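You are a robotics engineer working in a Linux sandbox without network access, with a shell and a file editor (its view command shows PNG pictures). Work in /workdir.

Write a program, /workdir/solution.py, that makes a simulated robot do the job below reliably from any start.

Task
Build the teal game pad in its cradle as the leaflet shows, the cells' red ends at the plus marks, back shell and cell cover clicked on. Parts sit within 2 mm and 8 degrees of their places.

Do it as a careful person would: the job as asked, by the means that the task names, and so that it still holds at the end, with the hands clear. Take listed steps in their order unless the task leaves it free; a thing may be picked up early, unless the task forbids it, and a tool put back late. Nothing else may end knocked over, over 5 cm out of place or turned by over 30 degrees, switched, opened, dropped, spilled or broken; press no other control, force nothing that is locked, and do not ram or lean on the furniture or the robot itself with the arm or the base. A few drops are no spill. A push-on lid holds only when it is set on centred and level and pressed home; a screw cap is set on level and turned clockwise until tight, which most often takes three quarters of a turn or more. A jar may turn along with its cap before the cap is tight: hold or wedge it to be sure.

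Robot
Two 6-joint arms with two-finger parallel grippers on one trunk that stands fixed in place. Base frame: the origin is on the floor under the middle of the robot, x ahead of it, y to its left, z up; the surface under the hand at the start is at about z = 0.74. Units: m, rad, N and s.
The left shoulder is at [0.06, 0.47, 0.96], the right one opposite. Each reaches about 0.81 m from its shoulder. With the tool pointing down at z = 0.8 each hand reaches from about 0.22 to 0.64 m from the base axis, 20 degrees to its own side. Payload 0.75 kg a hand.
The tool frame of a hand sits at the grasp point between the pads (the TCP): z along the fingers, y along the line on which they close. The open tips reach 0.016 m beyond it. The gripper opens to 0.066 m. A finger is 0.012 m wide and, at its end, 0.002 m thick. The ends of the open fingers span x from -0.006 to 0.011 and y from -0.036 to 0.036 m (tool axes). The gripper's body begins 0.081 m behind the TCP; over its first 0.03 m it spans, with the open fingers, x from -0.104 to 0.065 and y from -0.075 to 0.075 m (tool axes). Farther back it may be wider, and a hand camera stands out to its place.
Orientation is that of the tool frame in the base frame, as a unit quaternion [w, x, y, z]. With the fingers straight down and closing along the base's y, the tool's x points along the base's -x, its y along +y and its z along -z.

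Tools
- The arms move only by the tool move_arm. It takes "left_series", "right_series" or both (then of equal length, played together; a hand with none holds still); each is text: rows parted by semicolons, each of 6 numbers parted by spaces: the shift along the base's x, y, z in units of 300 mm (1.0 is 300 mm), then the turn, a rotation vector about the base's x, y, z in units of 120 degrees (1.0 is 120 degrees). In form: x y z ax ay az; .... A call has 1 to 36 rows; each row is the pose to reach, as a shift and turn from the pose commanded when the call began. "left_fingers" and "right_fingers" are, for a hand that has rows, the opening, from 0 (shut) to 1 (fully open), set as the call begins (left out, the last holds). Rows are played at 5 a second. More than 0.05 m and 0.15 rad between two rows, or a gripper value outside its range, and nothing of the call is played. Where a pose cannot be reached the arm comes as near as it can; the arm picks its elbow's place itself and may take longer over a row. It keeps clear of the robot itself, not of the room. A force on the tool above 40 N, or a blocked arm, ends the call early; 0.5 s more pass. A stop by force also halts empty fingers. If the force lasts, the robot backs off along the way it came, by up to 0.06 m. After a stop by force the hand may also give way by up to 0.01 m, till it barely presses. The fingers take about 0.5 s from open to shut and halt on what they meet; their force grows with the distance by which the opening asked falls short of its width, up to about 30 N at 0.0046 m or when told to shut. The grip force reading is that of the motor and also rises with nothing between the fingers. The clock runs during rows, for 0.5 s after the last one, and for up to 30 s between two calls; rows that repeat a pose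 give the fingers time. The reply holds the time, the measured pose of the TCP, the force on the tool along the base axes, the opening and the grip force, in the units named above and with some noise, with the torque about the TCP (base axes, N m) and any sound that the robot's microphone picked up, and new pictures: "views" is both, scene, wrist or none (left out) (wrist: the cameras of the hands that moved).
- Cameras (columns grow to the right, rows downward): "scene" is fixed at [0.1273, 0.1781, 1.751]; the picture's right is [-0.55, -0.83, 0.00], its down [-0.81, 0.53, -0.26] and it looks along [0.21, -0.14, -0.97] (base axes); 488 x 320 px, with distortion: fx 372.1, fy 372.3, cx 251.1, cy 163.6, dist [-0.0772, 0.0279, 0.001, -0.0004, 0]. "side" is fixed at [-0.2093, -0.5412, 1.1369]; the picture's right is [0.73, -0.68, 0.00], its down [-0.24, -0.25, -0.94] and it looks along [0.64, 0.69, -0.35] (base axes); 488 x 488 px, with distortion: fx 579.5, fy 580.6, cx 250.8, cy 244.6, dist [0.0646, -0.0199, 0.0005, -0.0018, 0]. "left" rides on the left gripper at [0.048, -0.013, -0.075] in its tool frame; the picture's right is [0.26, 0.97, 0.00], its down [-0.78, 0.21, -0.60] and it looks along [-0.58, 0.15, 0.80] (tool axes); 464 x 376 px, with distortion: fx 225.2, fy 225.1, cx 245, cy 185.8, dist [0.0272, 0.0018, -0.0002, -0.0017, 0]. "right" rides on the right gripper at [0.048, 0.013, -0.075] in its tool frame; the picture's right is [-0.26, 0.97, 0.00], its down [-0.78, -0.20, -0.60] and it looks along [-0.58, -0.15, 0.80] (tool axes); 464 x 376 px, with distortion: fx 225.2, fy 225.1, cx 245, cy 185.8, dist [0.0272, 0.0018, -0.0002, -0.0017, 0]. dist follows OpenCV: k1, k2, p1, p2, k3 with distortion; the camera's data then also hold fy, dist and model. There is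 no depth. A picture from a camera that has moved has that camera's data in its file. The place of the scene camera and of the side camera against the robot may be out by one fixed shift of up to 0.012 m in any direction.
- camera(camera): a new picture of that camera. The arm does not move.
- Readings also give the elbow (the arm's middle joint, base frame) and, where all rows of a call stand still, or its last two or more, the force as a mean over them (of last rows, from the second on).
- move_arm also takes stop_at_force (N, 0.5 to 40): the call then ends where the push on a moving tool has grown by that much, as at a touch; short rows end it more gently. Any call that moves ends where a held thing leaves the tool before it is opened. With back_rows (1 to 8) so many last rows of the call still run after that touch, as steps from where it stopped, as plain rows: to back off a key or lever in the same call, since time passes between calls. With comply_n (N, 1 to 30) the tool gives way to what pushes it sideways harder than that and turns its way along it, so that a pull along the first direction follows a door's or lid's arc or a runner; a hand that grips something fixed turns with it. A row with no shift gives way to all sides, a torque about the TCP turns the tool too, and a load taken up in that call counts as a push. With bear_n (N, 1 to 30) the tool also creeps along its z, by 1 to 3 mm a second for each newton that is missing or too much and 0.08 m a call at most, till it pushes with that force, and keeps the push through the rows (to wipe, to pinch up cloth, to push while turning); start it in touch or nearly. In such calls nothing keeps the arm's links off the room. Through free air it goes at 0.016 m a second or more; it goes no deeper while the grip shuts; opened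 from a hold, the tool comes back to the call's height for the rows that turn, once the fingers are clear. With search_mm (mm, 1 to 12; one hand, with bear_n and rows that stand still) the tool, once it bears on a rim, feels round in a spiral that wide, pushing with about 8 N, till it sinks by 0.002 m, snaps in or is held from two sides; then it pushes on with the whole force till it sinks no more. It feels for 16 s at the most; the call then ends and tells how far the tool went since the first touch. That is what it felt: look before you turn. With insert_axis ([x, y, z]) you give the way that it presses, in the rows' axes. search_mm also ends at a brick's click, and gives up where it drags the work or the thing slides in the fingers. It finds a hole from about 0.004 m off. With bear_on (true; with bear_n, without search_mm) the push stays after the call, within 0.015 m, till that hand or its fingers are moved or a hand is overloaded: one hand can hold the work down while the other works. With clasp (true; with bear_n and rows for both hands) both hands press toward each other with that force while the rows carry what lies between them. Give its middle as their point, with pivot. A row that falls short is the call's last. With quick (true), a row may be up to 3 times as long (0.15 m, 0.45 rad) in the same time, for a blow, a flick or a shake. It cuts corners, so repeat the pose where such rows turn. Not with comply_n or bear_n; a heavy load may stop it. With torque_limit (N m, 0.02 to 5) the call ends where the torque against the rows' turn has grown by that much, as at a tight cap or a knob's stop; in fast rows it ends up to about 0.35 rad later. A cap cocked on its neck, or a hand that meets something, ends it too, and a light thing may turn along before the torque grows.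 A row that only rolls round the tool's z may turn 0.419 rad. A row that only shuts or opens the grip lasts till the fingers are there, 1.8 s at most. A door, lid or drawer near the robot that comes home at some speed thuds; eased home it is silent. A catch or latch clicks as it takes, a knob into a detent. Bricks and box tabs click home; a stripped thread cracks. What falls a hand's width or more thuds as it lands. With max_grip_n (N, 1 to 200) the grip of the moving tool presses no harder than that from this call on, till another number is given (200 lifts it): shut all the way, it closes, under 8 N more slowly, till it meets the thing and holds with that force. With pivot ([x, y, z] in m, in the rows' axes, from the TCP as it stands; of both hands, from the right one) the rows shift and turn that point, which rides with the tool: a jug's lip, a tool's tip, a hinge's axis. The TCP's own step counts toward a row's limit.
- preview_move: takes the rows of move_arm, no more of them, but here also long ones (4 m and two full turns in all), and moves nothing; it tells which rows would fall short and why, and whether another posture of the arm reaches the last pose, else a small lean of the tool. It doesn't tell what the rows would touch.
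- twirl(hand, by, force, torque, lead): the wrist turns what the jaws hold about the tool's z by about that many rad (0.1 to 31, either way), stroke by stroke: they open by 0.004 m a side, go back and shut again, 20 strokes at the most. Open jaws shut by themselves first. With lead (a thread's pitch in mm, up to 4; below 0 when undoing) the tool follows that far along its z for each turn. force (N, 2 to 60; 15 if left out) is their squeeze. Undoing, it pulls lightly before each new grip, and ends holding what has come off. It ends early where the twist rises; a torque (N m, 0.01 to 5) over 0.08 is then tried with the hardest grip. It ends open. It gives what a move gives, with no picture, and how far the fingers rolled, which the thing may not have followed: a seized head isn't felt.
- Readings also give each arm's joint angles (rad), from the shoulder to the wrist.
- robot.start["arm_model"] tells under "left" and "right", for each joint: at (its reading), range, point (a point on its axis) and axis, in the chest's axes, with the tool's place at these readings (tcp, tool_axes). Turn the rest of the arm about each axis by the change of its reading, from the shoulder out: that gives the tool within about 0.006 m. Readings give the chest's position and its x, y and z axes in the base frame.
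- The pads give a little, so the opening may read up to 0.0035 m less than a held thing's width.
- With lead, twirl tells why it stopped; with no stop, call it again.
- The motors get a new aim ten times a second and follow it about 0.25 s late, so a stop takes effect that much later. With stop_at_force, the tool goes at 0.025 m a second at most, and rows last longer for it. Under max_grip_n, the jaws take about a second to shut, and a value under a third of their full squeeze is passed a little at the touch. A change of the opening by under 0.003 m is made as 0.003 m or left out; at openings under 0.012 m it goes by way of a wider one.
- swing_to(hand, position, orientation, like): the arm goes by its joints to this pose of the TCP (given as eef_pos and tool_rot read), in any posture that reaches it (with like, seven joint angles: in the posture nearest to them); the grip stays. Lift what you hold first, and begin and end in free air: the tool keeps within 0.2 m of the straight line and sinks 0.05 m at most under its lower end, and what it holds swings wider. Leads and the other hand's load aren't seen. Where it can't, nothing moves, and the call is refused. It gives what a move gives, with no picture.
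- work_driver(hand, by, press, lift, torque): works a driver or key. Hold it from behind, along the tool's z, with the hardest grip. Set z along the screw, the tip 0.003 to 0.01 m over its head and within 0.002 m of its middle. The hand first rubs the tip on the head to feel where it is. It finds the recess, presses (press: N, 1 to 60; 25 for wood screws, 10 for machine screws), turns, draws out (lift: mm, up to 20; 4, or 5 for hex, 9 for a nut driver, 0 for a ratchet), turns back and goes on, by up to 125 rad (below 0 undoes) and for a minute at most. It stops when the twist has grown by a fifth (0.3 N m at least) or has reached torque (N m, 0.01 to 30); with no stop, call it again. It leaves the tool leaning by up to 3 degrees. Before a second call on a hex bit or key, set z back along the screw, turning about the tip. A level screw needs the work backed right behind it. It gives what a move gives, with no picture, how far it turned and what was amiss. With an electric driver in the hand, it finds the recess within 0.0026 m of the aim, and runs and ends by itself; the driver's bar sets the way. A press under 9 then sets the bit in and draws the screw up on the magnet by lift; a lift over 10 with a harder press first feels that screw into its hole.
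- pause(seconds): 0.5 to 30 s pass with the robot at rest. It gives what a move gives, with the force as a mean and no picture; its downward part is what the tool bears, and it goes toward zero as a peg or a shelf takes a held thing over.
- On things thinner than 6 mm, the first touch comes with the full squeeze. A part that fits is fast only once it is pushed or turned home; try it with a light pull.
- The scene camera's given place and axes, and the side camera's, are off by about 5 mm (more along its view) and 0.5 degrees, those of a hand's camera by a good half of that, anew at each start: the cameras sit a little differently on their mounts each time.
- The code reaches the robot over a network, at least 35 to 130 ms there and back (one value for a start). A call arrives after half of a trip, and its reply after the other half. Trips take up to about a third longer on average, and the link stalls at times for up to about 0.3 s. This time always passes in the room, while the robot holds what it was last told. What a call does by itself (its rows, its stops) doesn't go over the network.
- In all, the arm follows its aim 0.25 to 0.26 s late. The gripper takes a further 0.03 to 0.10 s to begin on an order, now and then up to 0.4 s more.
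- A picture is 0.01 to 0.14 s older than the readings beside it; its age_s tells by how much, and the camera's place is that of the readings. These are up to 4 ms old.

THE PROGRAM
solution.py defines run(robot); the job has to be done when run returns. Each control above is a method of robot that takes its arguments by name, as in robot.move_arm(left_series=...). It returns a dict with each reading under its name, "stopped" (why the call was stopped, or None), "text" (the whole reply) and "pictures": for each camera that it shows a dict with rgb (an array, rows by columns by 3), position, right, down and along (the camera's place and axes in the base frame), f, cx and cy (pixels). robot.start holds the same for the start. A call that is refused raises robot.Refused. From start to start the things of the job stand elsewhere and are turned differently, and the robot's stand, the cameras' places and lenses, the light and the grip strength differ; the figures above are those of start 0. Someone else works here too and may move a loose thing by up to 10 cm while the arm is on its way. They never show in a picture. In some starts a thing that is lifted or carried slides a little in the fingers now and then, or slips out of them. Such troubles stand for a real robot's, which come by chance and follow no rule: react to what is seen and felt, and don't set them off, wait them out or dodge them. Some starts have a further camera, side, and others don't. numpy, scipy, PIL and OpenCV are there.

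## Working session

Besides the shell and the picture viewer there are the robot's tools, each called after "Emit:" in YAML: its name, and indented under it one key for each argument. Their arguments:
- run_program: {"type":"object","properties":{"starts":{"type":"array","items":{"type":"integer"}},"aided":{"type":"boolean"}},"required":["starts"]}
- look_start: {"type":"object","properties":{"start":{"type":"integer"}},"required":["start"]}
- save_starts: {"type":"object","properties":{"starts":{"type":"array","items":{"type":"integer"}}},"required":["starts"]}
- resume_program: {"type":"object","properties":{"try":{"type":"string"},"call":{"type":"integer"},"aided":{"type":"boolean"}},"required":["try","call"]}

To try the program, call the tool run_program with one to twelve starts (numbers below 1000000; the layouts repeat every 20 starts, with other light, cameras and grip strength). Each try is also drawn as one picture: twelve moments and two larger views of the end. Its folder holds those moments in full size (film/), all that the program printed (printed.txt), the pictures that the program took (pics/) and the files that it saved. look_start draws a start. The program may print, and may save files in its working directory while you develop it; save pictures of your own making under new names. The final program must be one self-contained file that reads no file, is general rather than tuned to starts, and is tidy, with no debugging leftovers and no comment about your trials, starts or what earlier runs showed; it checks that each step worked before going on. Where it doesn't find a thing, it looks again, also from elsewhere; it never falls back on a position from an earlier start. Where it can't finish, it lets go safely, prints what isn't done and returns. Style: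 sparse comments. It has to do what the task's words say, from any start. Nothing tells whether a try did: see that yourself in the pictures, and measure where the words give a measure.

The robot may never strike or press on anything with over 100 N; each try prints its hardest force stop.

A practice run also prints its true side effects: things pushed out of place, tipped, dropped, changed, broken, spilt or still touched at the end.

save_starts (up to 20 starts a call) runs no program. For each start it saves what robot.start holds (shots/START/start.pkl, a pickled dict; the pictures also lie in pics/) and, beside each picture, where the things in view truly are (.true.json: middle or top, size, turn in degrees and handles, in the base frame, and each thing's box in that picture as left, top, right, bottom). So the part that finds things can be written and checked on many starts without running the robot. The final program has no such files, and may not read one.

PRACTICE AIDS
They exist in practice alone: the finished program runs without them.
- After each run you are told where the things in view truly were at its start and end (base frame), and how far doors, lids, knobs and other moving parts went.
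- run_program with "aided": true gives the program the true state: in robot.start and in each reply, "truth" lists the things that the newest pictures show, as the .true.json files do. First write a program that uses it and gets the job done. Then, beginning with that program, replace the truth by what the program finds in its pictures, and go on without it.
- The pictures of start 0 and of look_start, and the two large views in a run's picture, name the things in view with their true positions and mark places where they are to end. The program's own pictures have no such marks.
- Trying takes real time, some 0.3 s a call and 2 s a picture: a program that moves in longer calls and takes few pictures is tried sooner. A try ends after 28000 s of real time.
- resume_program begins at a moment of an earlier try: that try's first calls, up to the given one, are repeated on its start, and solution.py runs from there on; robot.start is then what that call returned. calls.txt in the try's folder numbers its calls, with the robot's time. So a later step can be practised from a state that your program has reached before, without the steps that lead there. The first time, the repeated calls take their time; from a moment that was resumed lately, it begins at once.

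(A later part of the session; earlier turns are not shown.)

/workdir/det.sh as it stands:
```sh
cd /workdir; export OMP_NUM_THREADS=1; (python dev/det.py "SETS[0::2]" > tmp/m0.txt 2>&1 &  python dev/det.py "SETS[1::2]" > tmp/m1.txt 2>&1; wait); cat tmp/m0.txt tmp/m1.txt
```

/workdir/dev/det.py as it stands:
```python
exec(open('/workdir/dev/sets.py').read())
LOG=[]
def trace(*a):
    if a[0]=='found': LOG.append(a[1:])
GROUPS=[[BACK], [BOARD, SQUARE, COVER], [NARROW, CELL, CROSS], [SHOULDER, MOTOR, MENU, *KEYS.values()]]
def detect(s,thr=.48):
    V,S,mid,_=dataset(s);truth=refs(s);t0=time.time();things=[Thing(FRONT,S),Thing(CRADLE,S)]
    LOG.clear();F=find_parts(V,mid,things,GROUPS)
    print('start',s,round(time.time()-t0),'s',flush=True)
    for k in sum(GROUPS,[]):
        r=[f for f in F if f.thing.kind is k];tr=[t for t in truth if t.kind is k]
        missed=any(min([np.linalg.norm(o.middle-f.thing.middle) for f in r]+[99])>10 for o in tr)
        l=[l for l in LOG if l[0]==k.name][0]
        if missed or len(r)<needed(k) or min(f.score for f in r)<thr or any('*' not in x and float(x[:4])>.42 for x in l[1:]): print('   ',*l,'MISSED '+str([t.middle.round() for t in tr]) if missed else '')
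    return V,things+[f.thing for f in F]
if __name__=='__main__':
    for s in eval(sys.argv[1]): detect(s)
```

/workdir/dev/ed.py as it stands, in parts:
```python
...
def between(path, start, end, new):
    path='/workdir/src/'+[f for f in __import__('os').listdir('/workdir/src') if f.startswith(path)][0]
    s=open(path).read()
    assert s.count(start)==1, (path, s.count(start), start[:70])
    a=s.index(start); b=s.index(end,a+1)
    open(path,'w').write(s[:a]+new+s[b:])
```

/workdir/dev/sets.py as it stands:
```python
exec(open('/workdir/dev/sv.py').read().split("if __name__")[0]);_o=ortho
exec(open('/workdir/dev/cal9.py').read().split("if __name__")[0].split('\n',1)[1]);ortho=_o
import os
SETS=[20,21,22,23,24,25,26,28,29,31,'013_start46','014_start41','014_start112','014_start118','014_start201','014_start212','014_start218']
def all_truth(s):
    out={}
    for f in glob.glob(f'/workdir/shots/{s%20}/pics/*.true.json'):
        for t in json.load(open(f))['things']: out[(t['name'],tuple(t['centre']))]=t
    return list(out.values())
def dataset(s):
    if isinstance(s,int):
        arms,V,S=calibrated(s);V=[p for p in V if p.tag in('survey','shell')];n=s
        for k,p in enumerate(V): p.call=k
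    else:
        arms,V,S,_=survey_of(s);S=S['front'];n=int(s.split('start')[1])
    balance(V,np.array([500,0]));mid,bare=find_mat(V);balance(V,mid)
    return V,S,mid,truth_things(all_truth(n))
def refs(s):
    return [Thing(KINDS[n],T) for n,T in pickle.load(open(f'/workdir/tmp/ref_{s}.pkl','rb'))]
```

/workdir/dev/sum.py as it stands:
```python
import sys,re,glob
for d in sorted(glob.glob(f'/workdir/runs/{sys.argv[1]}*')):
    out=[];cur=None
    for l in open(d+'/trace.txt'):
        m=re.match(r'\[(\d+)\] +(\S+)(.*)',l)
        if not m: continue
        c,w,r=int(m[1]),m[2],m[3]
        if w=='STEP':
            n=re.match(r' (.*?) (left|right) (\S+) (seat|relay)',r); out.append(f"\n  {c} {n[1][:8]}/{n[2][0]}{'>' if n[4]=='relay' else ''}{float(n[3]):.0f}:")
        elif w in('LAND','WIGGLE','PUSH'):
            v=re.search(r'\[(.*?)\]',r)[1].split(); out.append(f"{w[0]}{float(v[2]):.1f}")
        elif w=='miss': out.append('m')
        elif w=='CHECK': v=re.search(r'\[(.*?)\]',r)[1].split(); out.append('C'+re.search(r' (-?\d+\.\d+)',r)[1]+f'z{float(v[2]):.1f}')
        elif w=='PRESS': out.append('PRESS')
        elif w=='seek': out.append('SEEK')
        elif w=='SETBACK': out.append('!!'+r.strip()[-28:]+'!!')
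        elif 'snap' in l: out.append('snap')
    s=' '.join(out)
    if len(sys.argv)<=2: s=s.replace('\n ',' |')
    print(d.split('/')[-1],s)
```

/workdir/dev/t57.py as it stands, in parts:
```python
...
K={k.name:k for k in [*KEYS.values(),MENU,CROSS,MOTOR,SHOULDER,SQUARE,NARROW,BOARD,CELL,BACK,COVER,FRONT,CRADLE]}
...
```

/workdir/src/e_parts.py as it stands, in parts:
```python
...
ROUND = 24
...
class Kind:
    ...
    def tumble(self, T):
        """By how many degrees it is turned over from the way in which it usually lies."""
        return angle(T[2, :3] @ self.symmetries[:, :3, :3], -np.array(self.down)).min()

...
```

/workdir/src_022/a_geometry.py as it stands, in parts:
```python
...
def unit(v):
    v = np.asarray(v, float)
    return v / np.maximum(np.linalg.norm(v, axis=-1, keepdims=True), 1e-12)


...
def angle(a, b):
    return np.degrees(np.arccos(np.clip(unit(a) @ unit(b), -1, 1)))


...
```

```bash
cd /workdir && cat dev/t57.py dev/t75.py dev/t77.py dev/t67.py; (bash det.sh > tmp/det_out.txt 2>&1 &) 
```

```text
exec(open('/workdir/dev/logs.py').read())
import time
K={k.name:k for k in [*KEYS.values(),MENU,CROSS,MOTOR,SHOULDER,SQUARE,NARROW,BOARD,CELL,BACK,COVER,FRONT,CRADLE]}
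def state(run,c):
    A=arms_of(run);arms=list(A.values())
    fs=sorted(glob.glob(f'/workdir/runs/{run}/states/*.pkl'),key=lambda f:abs(int(f.split('/')[-1][:-4])-c))
    st=pickle.load(open(fs[0],'rb'))
    return arms,[Thing(K[n],T,None if s is None else STEPS[s],*L) for n,T,s,*L in st['things']]
_r=open('/workdir/dev/rec.py').read();exec(_r[_r.index('KINDS ='):_r.index('def restore')])
def jobat(run,c):
    job=Job.__new__(Job);job.arms=list(arms_of(run).values())
    load_state(job,pickle.load(open(sorted(glob.glob(f'/workdir/runs/{run}/states/*.pkl'),key=lambda f:abs(int(f.split('/')[-1][:-4])-c))[0],'rb')))
    return job
exec(open('/workdir/dev/t57.py').read())
CASES=[('022_start47',181,183,MENU,(334,-56)),('022_start54',63,65,KEYS['pink'],(346,22)),('022_start54',89,91,KEYS['pink'],(346,22)),('022_start49',312,314,MOTOR,(430,27)),
 ('022_start48',208,210,CROSS,(699,-254)),('022_start47',401,403,SHOULDER,None),('022_start47',449,451,SHOULDER,None),('022_start47',240,242,MENU,(668,18)),('022_start47',487,489,SHOULDER,None),('023_start513',127,129,SHOULDER,(402,-58))]
def case(run,a,b,kind,at):
    L=readlog(run);A=arms_of(run);sts=sorted(int(f.split('/')[-1][:-4]) for f in glob.glob(f'/workdir/runs/{run}/states/*.pkl'))
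    job=jobat(run,max(s for s in sts if s<a))
    if at is None: at=job.last_seen[kind][:2]
    job.things=[t for t in job.things if not(t.kind is kind and not t.step and np.linalg.norm(t.middle[:2]-at)<40)]
    V=[posed(run,c['call'],L,A) for c in L if c['what']=='call' and a<=c['call']<=b and c['reply'].get('pictures')]
    balance(V,job.mat);return job,V,np.array(at)
if __name__=='__main__':
  ims=[]
  for i in eval(sys.argv[1]):
    run,a,b,kind,at=CASES[i];job,V,at=case(*CASES[i]);t0=time.time()
    area=search_area(job.mat,[t for t in job.things if t.local is None])*(np.linalg.norm(BENCH-at,axis=2)<60)
    out=[]
    for anyhow in (False,True):
        F=search(V,kind,job.things,area,anyhow);out+=F
        print(i,run[-3:],kind.name,anyhow,*[f'{f.score:.2f}@{f.thing.middle.round()} t{kind.tumble(f.thing.pose):.0f} {np.array([s.support for s in f.sightings])}' for f in F[:2]],round(time.time()-t0,1))
    f=max(out,key=lambda f:f.score) if out else None
    for v in V[:3]:
        m=v.pixels(f.thing.middle if f else np.r_[at,745]);ims.append(label(draw(v,[(kind.shape,inverse(v.pose)@f.thing.pose)] if f else [],5,np.r_[m-36,m+36],.6),f"{i} {f.thing.pose[2,:3].round(2) if f else 0}"))
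  tile(ims,3)
exec(open('/workdir/dev/t75.py').read().replace("'__main__'","'x'"))
_assign=assign
def assign(found,*a):
    top=max(found,key=lambda f:f.score)
    for f in sorted([f for f in found if np.linalg.norm(f.thing.middle-top.thing.middle)<9],key=lambda f:-f.score)[:8]:
        print('   %.2f ev %.0f'%(f.score,sum(s.evidence for s in f.sightings)),f.thing.middle.round(),f.thing.pose[2,:3].round(2),'z->',f.thing.pose[:2,2].round(1),np.array([s.support for s in f.sightings]))
    return _assign(found,*a)
for i in (1,3,5,6,8):
    run,a,b,kind,at=CASES[i];job,V,at=case(*CASES[i]);print(i)
    area=search_area(job.mat,[t for t in job.things if t.local is None])*(np.linalg.norm(BENCH-at,axis=2)<60)
    search(V,kind,job.things,area,True)
exec(open('/workdir/dev/t57.py').read())
def rep(run,p,t0,kind):
    T0,T1=p.pick@inverse(p.grasp),p.put@inverse(p.grasp)
    print(run,kind.name,p.arm.side,round(p.cost,1),'seat' if p.seats else 'relay',p.width,carry(p.grasp,TIP).round(1),'lean',round(angle(p.pick[:3,2],-Z)),round(angle(p.put[:3,2],-Z)),'tumble',round(kind.tumble(T0)),round(kind.tumble(T1)),'q',p.arm.joints_for(p.put)[1:3].round(2),'t',round(time.time()-t0,1))
spots=lambda:[np.array([310.,0]),np.array([350.,150]),np.array([350.,-150]),np.array([450.,260]),np.array([450.,-260])]
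if __name__=='__main__':
  for run,c,i in (('022_start50',427,10),('022_start53',452,10),('021_start313',233,10),('022_start48',357,9),('022_start48',402,10),('022_start54',91,0),('022_start47',489,10),('022_start49',49,0),('022_start48',207,6),('021_start43',346,14),('021_start43',420,16),('021_start43',448,17)):
    arms,things=state(run,c);step=STEPS[i]
    for t in [t for t in things if t.kind is step.kind and t.step is None][:1]:
        t0=time.time();rep(run,plan_transfer(arms,things,t,step.goals(things[0].pose),spots,3),t0,t.kind)
  arms,things=state('022_start48',49)
  for i in (0,4,7,9,6):
    step=STEPS[i];t=[t for t in things if t.kind is step.kind][0]
    for r in t.kind.rests[1:]:
        t.pose=turned(Z,40,(380,-120,TABLE))@r
        t0=time.time();rep('flip',plan_transfer(arms,things[:2]+[t],t,step.goals(things[0].pose),spots,3),t0,t.kind)
```

```bash
cd /workdir && python dev/sum.py 022; python dev/sum.py 021; python dev/sum.py 023
```

```text
022_start47  | 49 pink key/l2: L4.1 L0.1 C0.74z1.9 C0.74z0.7  | 69 orange k/r>7: !!ange key is not where it was!! SEEK SEEK  | 80 orange k/r>8:  | 91 orange k/l3: m L3.6 L0.9 C0.72z0.4  | 114 purple k/r6: L3.6 L-0.1 C0.46z1.7 C0.48z0.4  | 136 white ke/r>6: m  | 152 white ke/l2: m L3.2 L-1.2 C0.29z0.6 C0.36z0.3  | 179 menu key/l5: SEEK SEEK SEEK  | 207 menu key/r>7: SEEK  | 210 menu key/r>7:  | 221 menu key/l3: L0.9 C0.55z0.2  | 238 menu key/linf: SEEK SEEK SEEK  | 267 menu key/r4: L3.1 L0.2 C0.41z1.7 C0.43z0.9  | 291 cross ke/r2: L4.1 L-0.4 C0.58z-0.7  | 310 motor/l0: L5.1 P-1.2 C0.62z0.3 C0.63z0.8  | 335 motor/r0: L4.5 P-1.5 C0.22z-1.0 C0.39z0.5  | 360 shoulder/r>7:  | 372 shoulder/l4: m L8.2 L8.2 W1.6 C0.12z5.4 C0.1z3.7 !!ulder key is not in its seat!! SEEK  | 403 shoulder/r>9:  | 415 shoulder/l4: L7.9 L7.9 W8.0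 W7.7 L7.9 L7.7 W3.8 L0.6 C0.17z3.4 C0.15z4.2 !!ulder key is not in its seat!! SEEK  | 451 shoulder/l9: m m m m L8.6 L6.8 W-0.3 C0.51z3.0 C0.59z1.5  | 486 shoulder/linf: !!oulder key cannot be reached!! SEEK  | 489 shoulder/linf: !!oulder key cannot be reached!! SEEK  | 492 shoulder/linf: !!oulder key cannot be reached!! SEEK  | 495 shoulder/linf: !!oulder key cannot be reached!!
022_start48  | 49 pink key/r4: L7.0 W5.7 L5.7 W-0.2 C0.65z1.1  | 68 orange k/r3: L3.7 L0.2 C0.4z0.8 C0.52z0.8  | 88 purple k/r2: L7.3 W4.3 L2.2 C0.41z0.4 C0.44z-0.1  | 110 white ke/r2: L5.0 W1.6 C0.39z1.2 C0.41z0.9  | 131 menu key/r2: L3.1 L-0.0 C0.42z0.0 C0.43z0.2  | 152 menu key/r1: !!menu key slid in the fingers!!  | 167 menu key/r1: L5.3 W5.3 W5.1 !!menu key slid in the fingers!!  | 188 menu key/r2: L2.9 L-3.0 C0.34z1.1 C0.31z0.8  | 207 cross ke/r13: SEEK  | 213 cross ke/r13: !!grip on the cross key failed!! SEEK SEEK SEEK  | 254 cross ke/r13: SEEK  | 260 cross ke/r13: L4.4 L3.2 C0.59z-0.8  | 279 motor/r1: L2.9 P-1.5 C0.69z-0.3  | 301 motor/r0: !!he motor slid in the fingers!!  | 314 motor/r0: L7.3 W3.5 P0.5 C0.6z0.6 C0.58z0.7 PRESS C0.63z0.3 C0.62z0.2  | 357 shoulder/r5: L8.1 L8.1 W8.0 W7.8 L8.2 L7.7 W8.0 W7.8 L8.0 L8.3 W7.9 W7.6 L7.9 L1.3 C0.52z1.8 C0.57z0.3  | 402 shoulder/r2: L10.5 W9.6 W4.2 L2.8 C0.56z0.3  | 422 square p/l5: L4.0 W1.6 L1.9 C0.81z2.6 C0.78z2.5 PRESS C0.76z2.7 C0.75z2.6 !!quare pad does not sit right!!  | 459 square p/l11: m m m L3.0 L2.5 W4.2 W4.3 L2.5 L2.6 W2.3 W4.5 L2.9 L2.8 W3.9 W4.2 L2.9 L2.5 W4.4 W3.9 !!he square pad does not go in!!  | 515 square p/r4: L4.1 W3.3 W4.6 L3.2 L2.4 W4.6 W2.8 L2.3 W2.4 W1.8 C0.72z2.8 C0.73z2.7 PRESS C0.76z2.9 C0.75z2.8 !!quare pad does not sit right!!  | 562 square p/r10: L3.1 L2.5 W4.6 W2.7 L2.1 W2.2 W2.5 C0.72z2.9 C0.72z2.8 PRESS C0.76z3.0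 C0.75z2.8 !!quare pad does not sit right!!
022_start49  | 49 pink key/r>6:  | 60 pink key/l2: L3.4 L0.3 C0.56z0.6  | 78 orange k/l1: L4.9 L-0.1 C0.77z0.4  | 95 purple k/l2: m m L3.0 L1.5 C0.38z0.5 C0.44z0.1  | 122 white ke/l1: L4.0 L-0.0 C0.54z0.4  | 139 menu key/r>5: m  | 155 menu key/l1: L2.3 L-0.3 C0.55z0.2  | 173 menu key/r>7: m  | 189 menu key/l2: L3.6 L-0.4 C0.3z-0.3 C0.33z0.1  | 213 cross ke/r5: m m m L5.4 L5.3 W1.5 L0.6 C0.67z-0.9  | 245 motor/l0: m L4.6 P-1.4 C0.51z1.5 C0.61z0.7  | 274 motor/l1: L6.7 W6.7 W6.9 P4.2 P0.5 C0.0z6.0 C0.02z4.9 !!the motor is not in its seat!! SEEK SEEK SEEK !!no motor is to be seen!! SEEK !!no motor is to be seen!! SEEK  | 373 motor/l18: SEEK SEEK SEEK !!no motor is to be seen!!
022_start50  | 49 pink key/r>7:  | 60 pink key/l3: m L6.1 W4.0 L2.1 C0.75z1.4 C0.74z0.8  | 86 orange k/r>7: m  | 103 orange k/l3: !!ange key is not where it was!! SEEK SEEK  | 114 orange k/l4: m m L3.7 L1.8 C0.66z0.6  | 139 purple k/r>9: m m  | 160 purple k/l4: L1.1 C0.61z1.0  | 178 white ke/r>5:  | 190 white ke/l2: m L6.1 W3.2 L0.2 C0.46z0.7  | 213 menu key/r>8:  | 225 menu key/l4: L1.4 L-0.5 C0.53z0.4  | 244 menu key/r>13: m m  | 264 menu key/l9: m L5.1 W-0.3 C0.48z0.1  | 290 cross ke/r6: !!grip on the cross key failed!! SEEK  | 305 cross ke/r6: L4.7 L2.6 C0.69z-0.9  | 323 motor/l1: L4.5 P-1.5 C0.74z-0.5 C0.71z-0.4  | 348 motor/r4: L4.0 P-2.1 C0.58z-1.2 C0.68z-0.7  | 374 shoulder/l5: m m m L9.5 W8.7 W8.5 L8.6 L5.2 L2.7 C0.63z-0.1  | 411 shoulder/r>23: m  | 427 shoulder/l20: !!ft arm stopped: out of reach!! !!ft arm stopped: out of reach!! !! no way there; nothing moved!! !! no way there; nothing moved!!
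022_start53  | 49 pink key/r>10:  | 62 pink key/l4: L3.7 L0.8 C0.74z0.9  | 81 orange k/r>7:  | 93 orange k/l3: m L2.5 L0.7 C0.7z0.6  | 115 purple k/r>12: m m  | 137 purple k/l4: m L5.2 W1.2 C0.63z0.2  | 161 white ke/r>6:  | 173 white ke/l2: L2.7 L0.1 C0.47z0.8  | 191 menu key/r>9:  | 203 menu key/l5: L1.3 L1.2 C0.41z0.5 C0.47z0.2 PRESS C0.51z0.4  | 237 menu key/r>12:  | 249 menu key/l9: L4.8 W4.8 W4.6 L1.6 L-0.4 C0.37z-0.1 C0.45z-0.0  | 283 cross ke/r7: L3.5 L3.9 W4.6 W4.7 L7.0 W2.1 L3.8 W4.7 W4.2 C0.61z-0.6  | 311 motor/l1: m L5.2 P-1.3 C0.77z-0.5 C0.73z-0.1  | 341 motor/r2: L6.8 W6.2 W6.9 P6.3 L3.6 P-1.1 C0.68z-0.9  | 378 shoulder/r>8: m  | 394 shoulder/l5: m m m L6.5 L6.7 W-2.0 C0.64z0.8 SEEK  | 443 shoulder/linf: SEEK SEEK  | 452 shoulder/linf: !!oulder key cannot be reached!! SEEK SEEK  | 461 shoulder/linf: !!oulder key cannot be reached!! SEEK SEEK  | 470 shoulder/linf: !!oulder key cannot be reached!! SEEK SEEK  | 479 shoulder/linf: !!oulder key cannot be reached!!
022_start54  | 49 pink key/r>8:  | 60 pink key/l4: !!pink key is not where it was!! SEEK SEEK SEEK  | 88 pink key/linf: !!e pink key cannot be reached!! SEEK  | 91 pink key/linf: !!e pink key cannot be reached!! SEEK  | 94 pink key/linf: !!e pink key cannot be reached!!
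021_start302  | 49 motor/l1: m L5.4 L5.0 P-1.2 C0.71z-0.5  | 77 motor/r1: L6.6 W6.4 W6.4 L5.5 W5.7 W4.6 C0.91z1.4  | 101 shoulder/l5: L9.6 W6.9 L6.3 W3.8 L2.3 W-0.0 C0.71z0.8  | 121 shoulder/r12: L8.3 L8.3 W8.0 W8.2 L7.5 L3.8 L-0.3 C0.74z-1.3  | 147 board/l1: m L2.6 L-0.7 C0.77z-1.0  | 168 cell/l2: L8.1 C0.87z3.1 PRESS snap  | 192 cell/l13: L6.8 L5.8 C0.78z4.4 C0.72z2.3 PRESS snap  | 216 back she/l>9:  | 228 back she/l1: L1.9 C0.77z-0.1 PRESS snap  | 256 cover/l1: L2.3 C0.87z2.8 PRESS snap
021_start304  | 49 motor/l1: m m L5.2 P-0.8 C0.7z-0.8  | 78 motor/r0: L4.9 P-1.8 C0.76z-0.4  | 99 shoulder/r>11:  | 111 shoulder/l7: m L8.3 L1.4 L-0.6 C0.68z0.7 C0.79z-0.6  | 133 shoulder/r6: L6.4 L2.8 L1.1 C0.66z0.1  | 151 board/l>9:  | 165 board/r3: L6.1 W3.7 L-0.3 C0.74z-0.5  | 183 cell/r3: m m L4.6 L4.0 C0.71z2.1 PRESS snap  | 214 cell/l13: m L7.0 C0.58z3.4 PRESS snap  | 242 back she/r>10: m  | 258 back she/r2: L1.6 C0.74z4.4 C0.83z4.3 C0.75z3.7 PRESS snap  | 286 cover/l4: L2.3 C0.85z2.5 PRESS snap
021_start313  | 52 motor/l1: m L3.8 P-1.9 C0.77z-1.5  | 78 motor/r2: m L9.2 W6.6 L4.5 P-2.7 C0.91z-1.3  | 107 shoulder/r>11: m m  | 127 shoulder/l7: m m m L10.7 W10.1 W-1.1 C0.23z0.0 C0.34z0.4 SEEK  | 175 shoulder/l>46: SEEK SEEK SEEK  | 202 shoulder/l>52: SEEK SEEK SEEK  | 229 shoulder/linf: SEEK  | 233 shoulder/linf: !!oulder key cannot be reached!! SEEK  | 236 shoulder/linf: !!oulder key cannot be reached!! SEEK SEEK SEEK  | 265 shoulder/l>70:
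021_start43  | 46 pink key/r6: L2.2 L2.0 W0.4 C0.66z-0.3  | 62 orange k/r8: m L3.8 L1.1 C0.66z0.3  | 82 purple k/r4: m L1.2 L0.8 C0.58z-0.5  | 102 white ke/r5: L3.0 L-0.1 C0.77z0.4  | 117 menu key/r4: L3.8 L1.8 W-1.1 C0.75z-0.1  | 133 menu key/r3: L2.2 L-0.6 C0.6z-0.1  | 153 cross ke/r3: L5.3 L1.3 L-0.1 C0.61z-0.6  | 169 motor/r3: m L4.7 P-0.8 C0.88z-1.1  | 193 motor/r0: !!he motor slid in the fingers!!  | 207 motor/r0: m L5.7 W3.2 P-0.7 C0.81z-0.0  | 232 shoulder/r12: L10.8 W6.9 L2.1 L2.0 W1.9 W1.8 C0.6z0.8  | 251 shoulder/r5: L9.0 L5.7 L1.1 C0.59z0.6  | 267 square p/l7: m L2.0 L0.4 C0.97z0.4  | 288 square p/l>7: m  | 303 square p/r3: m L0.6 C0.9z0.7  | 323 narrow p/l5: L5.8 W9.4 W9.2 L0.4 C0.97z0.3  | 346 board/l14: m m m m !!the grip on the board failed!! SEEK  | 370 board/l14: m m m L4.6 L1.0 C0.57z0.1  | 397 cell/r2: L6.0 L5.4 C0.78z4.2 PRESS snap  | 420 cell/r13: m L5.0 L3.9 C0.69z3.8 PRESS snap  | 448 back she/r8: L2.0 C0.85z2.0 PRESS snap  | 475 cover/l8: L1.6 C0.86z2.6 PRESS snap
021_start44  | 48 pink key/l4: L4.5 L-0.7 C0.83z0.5  | 65 orange k/r>8:  | 77 orange k/l4: m L3.2 L0.3 C0.82z-0.2  | 98 purple k/r6: m m L3.8 L4.5 W5.7 W2.9 L2.2 W-0.4 C0.73z-0.4  | 126 white ke/r>9: !!hite key is not where it was!! SEEK  | 131 white ke/r9: m m m L3.2 L1.4 W1.3 W2.7 L4.8 L2.8 W2.6 W2.2 C0.65z-0.3  | 170 menu key/l5: !! grip on the menu key failed!!  | 180 menu key/r8: L2.6 L-0.2 C0.92z-0.4 SEEK SEEK  | 206 menu key/r3: L2.3 L-1.5 C0.91z-0.3  | 225 cross ke/r2: L6.1 L1.3 L0.4 C0.76z-0.2  | 241 motor/l1: L3.0 P-1.8 C0.74z-0.5  | 262 motor/r0: m m L4.8 P-3.1 C0.71z-0.6  | 291 shoulder/r>10: m  | 308 shoulder/l7: m m m L9.6 W8.1 L7.9 W4.7 L3.6 W0.9 C0.35z-0.5  | 340 shoulder/r6: L8.8 L7.8 W3.7 L4.1 W3.1 W2.5 L12.1 W10.8 L6.8 L4.4 W5.8 W3.5 L2.7 W3.3 !!lder key slid in the fingers!!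  | 377 shoulder/r7: L8.7 L8.2 W8.4 W8.2 L8.2 L7.0 W1.8 L-0.2 C0.7z1.6  | 402 square p/l5: L4.3 W4.2 W3.1 L2.0 L0.3 C0.96z0.6  | 425 square p/l>8:  | 437 square p/r4: L-0.0 C0.89z0.0  | 453 narrow p/l3: m m m m L3.7 W2.4 L1.3 W0.3 C0.97z0.2  | 484 board/l>9:  | 497 board/r3: m L5.8 W5.2 W3.6 L3.5 W5.0 W3.9 L1.1 C0.73z2.4 C0.78z1.8 C0.46z1.2  | 529 cell/r3: m m m L5.0 L5.7 C0.79z4.3 C0.8z4.9 C0.51z2.5 PRESS snap  | 568 cell/l13: m m L6.8 L2.9 L1.0 C0.38z-0.3 PRESS snap  | 601 back she/l>10: m m m  | 625 back she/r2: L2.2 C0.81z0.2 C0.79z0.9 C0.7z-1.9 PRESS PRESS PRESS !!ack shell does not sit right!! SEEK  | 690 back she/linf: !!back shell cannot be reached!! SEEK SEEK SEEK !!no back shell is to be seen!! SEEK !!no back shell is to be seen!!
021_start45  | 49 pink key/l6: m m m m L6.4 W5.5 W0.2 C0.73z-0.1  | 79 orange k/r>7:  | 91 orange k/l4: m L2.2 L0.5 C0.73z-0.1  | 112 purple k/r6: m L6.2 W6.0 W5.0 L6.0 W6.0 W5.9 L1.9 L2.3 W-0.0 C0.59z0.1  | 147 white ke/r>8: m  | 164 white ke/l2: m L3.8 L0.1 C0.73z0.8  | 184 menu key/r7: L2.1 L-0.6 C0.82z-0.5  | 200 menu key/r3: m L2.4 L-0.0 C0.76z-0.1  | 223 cross ke/r1: L5.6 L2.7 L0.1 C0.71z0.0  | 239 motor/l2: m L4.7 P-1.6 C0.79z-0.9  | 264 motor/r0: m L5.5 L4.9 P-1.5 C0.77z-0.8  | 293 shoulder/r>10:  | 304 shoulder/l6: m L11.5 W11.8 W11.4 L8.4 L3.6 L2.6 W2.9 W2.6 L10.6 W6.6 L3.2 L1.6 W1.7 W1.6 C0.62z0.7 C0.66z1.9 C0.75z1.7 !!ulder key does not sit right!!  | 346 shoulder/r>10:  | 358 shoulder/l6: m m L18.8 W19.1 W17.9 L14.3 W15.2 W14.9 L15.0 W16.6 W15.6 L14.9 W14.9 W14.5 !! shoulder key does not go in!!  | 408 shoulder/l6: L13.0 W13.0 W12.4 L18.4 W20.3 W19.5 !!lder key slid in the fingers!!  | 435 shoulder/l7: L15.6 W16.2 W15.7 L15.5 W16.0 W15.5 L15.7 W16.0 W15.7 !!lder key slid in the fingers!!
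023_start507  | 49 shoulder/r>8:  | 61 shoulder/l5: L10.1 W7.0 L2.3 C0.6z0.8  | 81 shoulder/r5: m L6.2 L6.2 W4.5 L3.9 C0.41z3.0 C0.5z4.6 !!ulder key does not sit right!!  | 108 shoulder/r9: L11.7 L10.6 W7.4 L6.0 W5.6 W5.6 C0.45z0.2 C0.56z1.1
023_start508  | 50 shoulder/r4: !!lder key is not where it was!! SEEK SEEK  | 60 shoulder/r5: L8.9 W8.0 L10.5 W9.6 W9.4 L8.5 W7.3 L6.9 W2.4 C0.65z2.3 C0.68z1.8 PRESS C0.7z0.9  | 111 shoulder/r2: m L7.2 L5.5 W2.3 C0.68z1.2 C0.72z1.2
023_start510  | 48 shoulder/l5: L10.5 W6.4 L2.6 C0.71z0.7 C0.71z0.7  | 69 shoulder/r>20:  | 82 shoulder/l17: L11.2 L10.9 W11.1 L11.1 L10.9 W8.1 W5.8 L3.7 C0.67z1.5 C0.69z1.4
023_start513  | 52 shoulder/r>8: m  | 69 shoulder/l5: L11.6 L11.5 L11.6 L10.9 W9.6 W9.5 W9.6 W5.7 L3.9 C0.62z2.7 C0.67z2.2 PRESS C0.69z0.7  | 125 shoulder/l>inf: !!oulder key cannot be reached!! SEEK  | 129 shoulder/l>inf: !!oulder key cannot be reached!! SEEK SEEK SEEK !!o shoulder key is to be seen!! SEEK  | 174 shoulder/l>inf: SEEK SEEK SEEK  | 201 shoulder/l>inf: !!oulder key cannot be reached!!
```

```bash
cd /workdir && sleep 120; cat tmp/det_out.txt | cut -c1-220 | tail -40; pgrep -f det.py | wc -l
```

```text
2
```

```bash
cd /workdir && cat dev/ed.py; cat dev/det.py; while pgrep -f dev/det.py >/dev/null; do sleep 5; done; cat tmp/det_out.txt | cut -c1-220 | tail -40
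```

```text
def sub(path, old, new):
    path='/workdir/src/'+[f for f in __import__('os').listdir('/workdir/src') if f.startswith(path)][0]
    s=open(path).read()
    assert s.count(old)==1, (path, s.count(old), old[:70])
    open(path,'w').write(s.replace(old,new))
def between(path, start, end, new):
    path='/workdir/src/'+[f for f in __import__('os').listdir('/workdir/src') if f.startswith(path)][0]
    s=open(path).read()
    assert s.count(start)==1, (path, s.count(start), start[:70])
    a=s.index(start); b=s.index(end,a+1)
    open(path,'w').write(s[:a]+new+s[b:])
exec(open('/workdir/dev/sets.py').read())
LOG=[]
def trace(*a):
    if a[0]=='found': LOG.append(a[1:])
GROUPS=[[BACK], [BOARD, SQUARE, COVER], [NARROW, CELL, CROSS], [SHOULDER, MOTOR, MENU, *KEYS.values()]]
def detect(s,thr=.48):
    V,S,mid,_=dataset(s);truth=refs(s);t0=time.time();things=[Thing(FRONT,S),Thing(CRADLE,S)]
    LOG.clear();F=find_parts(V,mid,things,GROUPS)
    print('start',s,round(time.time()-t0),'s',flush=True)
    for k in sum(GROUPS,[]):
        r=[f for f in F if f.thing.kind is k];tr=[t for t in truth if t.kind is k]
        missed=any(min([np.linalg.norm(o.middle-f.thing.middle) for f in r]+[99])>10 for o in tr)
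        l=[l for l in LOG if l[0]==k.name][0]
        if missed or len(r)<needed(k) or min(f.score for f in r)<thr or any('*' not in x and float(x[:4])>.42 for x in l[1:]): print('   ',*l,'MISSED '+str([t.middle.round() for t in tr]) if missed else '')
    return V,things+[f.thing for f in F]
if __name__=='__main__':
    for s in eval(sys.argv[1]): detect(s)
start 20 25 s
    cover 0.86*@[301 378 743] 0.44@[177  47 742] 0.38@[677  51 748] 
    cross key 0.44*@[ 311 -259  748] 
start 22 32 s
    board 0.67*@[594 269 750] 0.60@[592 269 753] 
    white key 0.34*@[ 329 -282  748] 0.26@[696 230 747] 
start 24 26 s
    menu key 0.68*@[343 -55 745] 0.67*@[ 417 -250  745] 0.59@[ 628 -153  746] 0.34@[ 641 -319  744] 
start 26 28 s
start 29 24 s
start 013_start46 32 s
    menu key 0.75*@[ 228 -241  746] 0.61*@[ 230 -323  746] 0.44@[ 374 -143  748] 0.27@[561 379 744] 
start 014_start112 30 s
start 014_start201 32 s
    white key 0.74*@[ 604 -197  747] 0.43@[ 335 -105  749] 0.35@[288 -26 747] 
start 014_start218 34 s
    menu key 0.64*@[ 643 -284  749] 0.56@[ 481 -267  749] 0.53*@[ 520 -320  749] 0.37@[665 287 746] 
start 21 30 s
    menu key 0.69*@[ 333 -108  746] 0.56@[ 602 -200  746] 0.47*@[288 -29 749] 
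start 23 28 s
    shoulder key 0.69*@[ 567 -212  747] 0.42*@[ 300 -305  747] 0.27@[627 297 750] 
start 25 28 s
    cover 0.48*@[362 221 744] 0.33@[ 742 -140  745] 
    menu key 0.62*@[ 552 -230  745] 0.39@[ 660 -298  748] 0.34*@[ 594 -320  747] 
start 28 25 s
    cross key 0.34*@[ 697 -258  748] 
    menu key 0.72*@[ 426 -242  746] 0.63*@[ 496 -183  746] 0.48@[ 350 -248  746] 0.33@[639 227 747] 
    white key 0.75*@[ 350 -249  747] 0.44@[ 426 -242  746] 
start 31 28 s
    cover 0.33*@[182  72 743] 0.33@[ 670 -171  745] 0.32@[ 176 -266  745] MISSED [array([ 669., -171.,  746.])]
    menu key 0.61@[ 501 -270  747] 0.59*@[ 262 -118  746] 0.58*@[ 498 -230  746] 
start 014_start41 32 s
    menu key 0.69*@[ 335 -107  748] 0.68*@[287 -28 747] 0.50@[ 603 -200  748] 
start 014_start118 31 s
    menu key 0.66*@[ 642 -285  749] 0.53*@[ 519 -321  747] 0.49@[ 481 -267  749] 
start 014_start212 29 s
    shoulder key 0.67*@[ 541 -326  745] 0.45*@[420 -11 747] 
```

```bash
cd /workdir && cp -r src src_023b && cat > tmp/e1.py <<'EOF'
exec(open('/workdir/dev/ed.py').read())
# steady rests
between('e', "        centre = self.shape.centroid\n        faces = ConvexHull", "                R = Rotation.align_vectors",
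'''        centre = self.shape.centroid
        hull = ConvexHull(self.shape.corners - centre)
        tipped = unit(hull.equations[:, None, :3] + 0.08 * np.vstack([np.eye(3), -np.eye(3)]))
        steady = (tipped @ hull.points[hull.vertices].T).max(2).min(1) > -hull.equations[:, 3] - 0.01
        faces, found = sorted(hull.equations[steady], key=lambda face: -face[:3] @ self.down), []
        for *down, depth in faces:
            down = (np.hypot(*down[:2]), 0, down[2]) if self.turns == ROUND else down
            if depth > 1.32 * faces[0][3] and all(angle(S[:3, :3] @ down, -R[2, :3]) > 9 for R in found for S in self.symmetries):
''')
EOF
python tmp/e1.py && cat > dev/t78.py <<'EOF'
exec(open('/workdir/dev/t57.py').read())
for k in K.values():
    if k.grips: print(k.name,[(r[2,:3].round(2).tolist(),round(k.tumble(r))) for r in k.rests])
EOF
python dev/t78.py; cat dev/logs.py | head -20; cat dev/eng.py | head -12
```

```text
pink key [([0.0, 0.0, 1.0], 0), ([-0.95, 0.0, 0.32], 71), ([-0.96, 0.0, -0.27], 106), ([-0.0, 0.0, -1.0], 180)]
orange key [([0.0, 0.0, 1.0], 0), ([-0.95, 0.0, 0.32], 71), ([-0.96, 0.0, -0.27], 106), ([-0.0, 0.0, -1.0], 180)]
purple key [([0.0, 0.0, 1.0], 0), ([-0.95, 0.0, 0.32], 71), ([-0.96, 0.0, -0.27], 106), ([-0.0, 0.0, -1.0], 180)]
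white key [([0.0, 0.0, 1.0], 0), ([-0.95, 0.0, 0.32], 71), ([-0.96, 0.0, -0.27], 106), ([-0.0, 0.0, -1.0], 180)]
menu key [([0.0, 0.0, 1.0], 0), ([-0.95, 0.0, 0.3], 72), ([-0.0, -0.98, -0.19], 101), ([0.98, 0.0, -0.19], 101), ([-0.0, 0.0, -1.0], 180)]
cross key [([0.0, 0.0, 1.0], 0), ([-0.0, 0.0, -1.0], 180)]
motor [([0.0, 0.0, 1.0], 0), ([-1.0, 0.0, 0.0], 90), ([-0.0, 0.0, -1.0], 180)]
shoulder key [([0.0, 0.0, 1.0], 0), ([-0.0, -1.0, 0.0], 90), ([0.0, 1.0, 0.0], 90), ([0.0, 0.74, -0.67], 132), ([-0.0, 0.0, -1.0], 180)]
square pad [([0.0, 0.0, 1.0], 0), ([-0.0, 0.0, -1.0], 180)]
narrow pad [([0.0, 0.0, 1.0], 0), ([-0.0, 0.0, -1.0], 180)]
board [([0.0, 0.0, 1.0], 0)]
cell [([-1.0, 0.0, 0.0], 0)]
back shell [([0.0, 0.0, 1.0], 0), ([-0.0, 0.0, -1.0], 180)]
cover [([0.0, 0.0, 1.0], 0), ([-0.0, 0.0, -1.0], 180)]
exec(open('/workdir/dev/eng.py').read())
def readlog(run):
    out=[]
    with open(f'/workdir/runs/{run}/log.pkl','rb') as f:
        while True:
            try: out.append(pickle.load(f))
            except EOFError: break
    return out
def dummy_arm(side):
    a=Arm.__new__(Arm);a.side=side;a.sign=-1 if side=='left' else 1;a.shoulder=np.array([60.0, -470.0 * a.sign, 960.0]);a.errors=np.zeros(6)
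    along = unit([-0.577, -0.1528 * a.sign, 0.8024]);right = unit(np.cross(along, Z))
    a.nominal_mount = pose((48.2, 12.7 * a.sign, -74.7), np.c_[right, np.cross(along, right), along]);a.mount=a.nominal_mount
    return a
def logpic(run,call,side,L=None,mount=None,camera=None,gap=None):
    c=[l for l in L if l['what']=='call' and l['call']==call][0]
    s=dict(c['reply']['pictures'][side]);n=sum(1 for l in L if l['what']=='call' and l['call']<=call and side in (l['reply'].get('pictures') or {}))
    files=sorted(glob.glob(f'/workdir/runs/{run}/pics/*_{side}.png'),key=lambda f:int(f.split('/')[-1].split('_')[0]))
    if not files[0].split('/')[-1].startswith('000'): n-=1
    s['rgb']=cv2.imread(files[n])[:,:,::-1].copy()
    p=Picture(s);p.gap=1000*c['reply'][side+'_finger_gap']
import sys,glob,pickle,json,time
for _f in sorted(glob.glob('/workdir/src/*.py')):
    exec(compile(open(_f).read(),_f,'exec'))
def trace(*a): pass
def record(*a): pass
def shown(*a): pass
np.set_printoptions(precision=2,suppress=True,linewidth=200)
def getviews(run):
    out=[]
    for l in pickle.load(open(f'/workdir/runs/{run}/log.pkl','rb')):
        if l['tag']=='view':
            p=Picture(l['r']['pictures'][l['side']]);p.side=l['side'];p.r=l['r'];p.cmd=l['cmd'];p.run=run;p.gap=l['r'][l['side']+'_finger_gap']*1000;out.append(p)
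```

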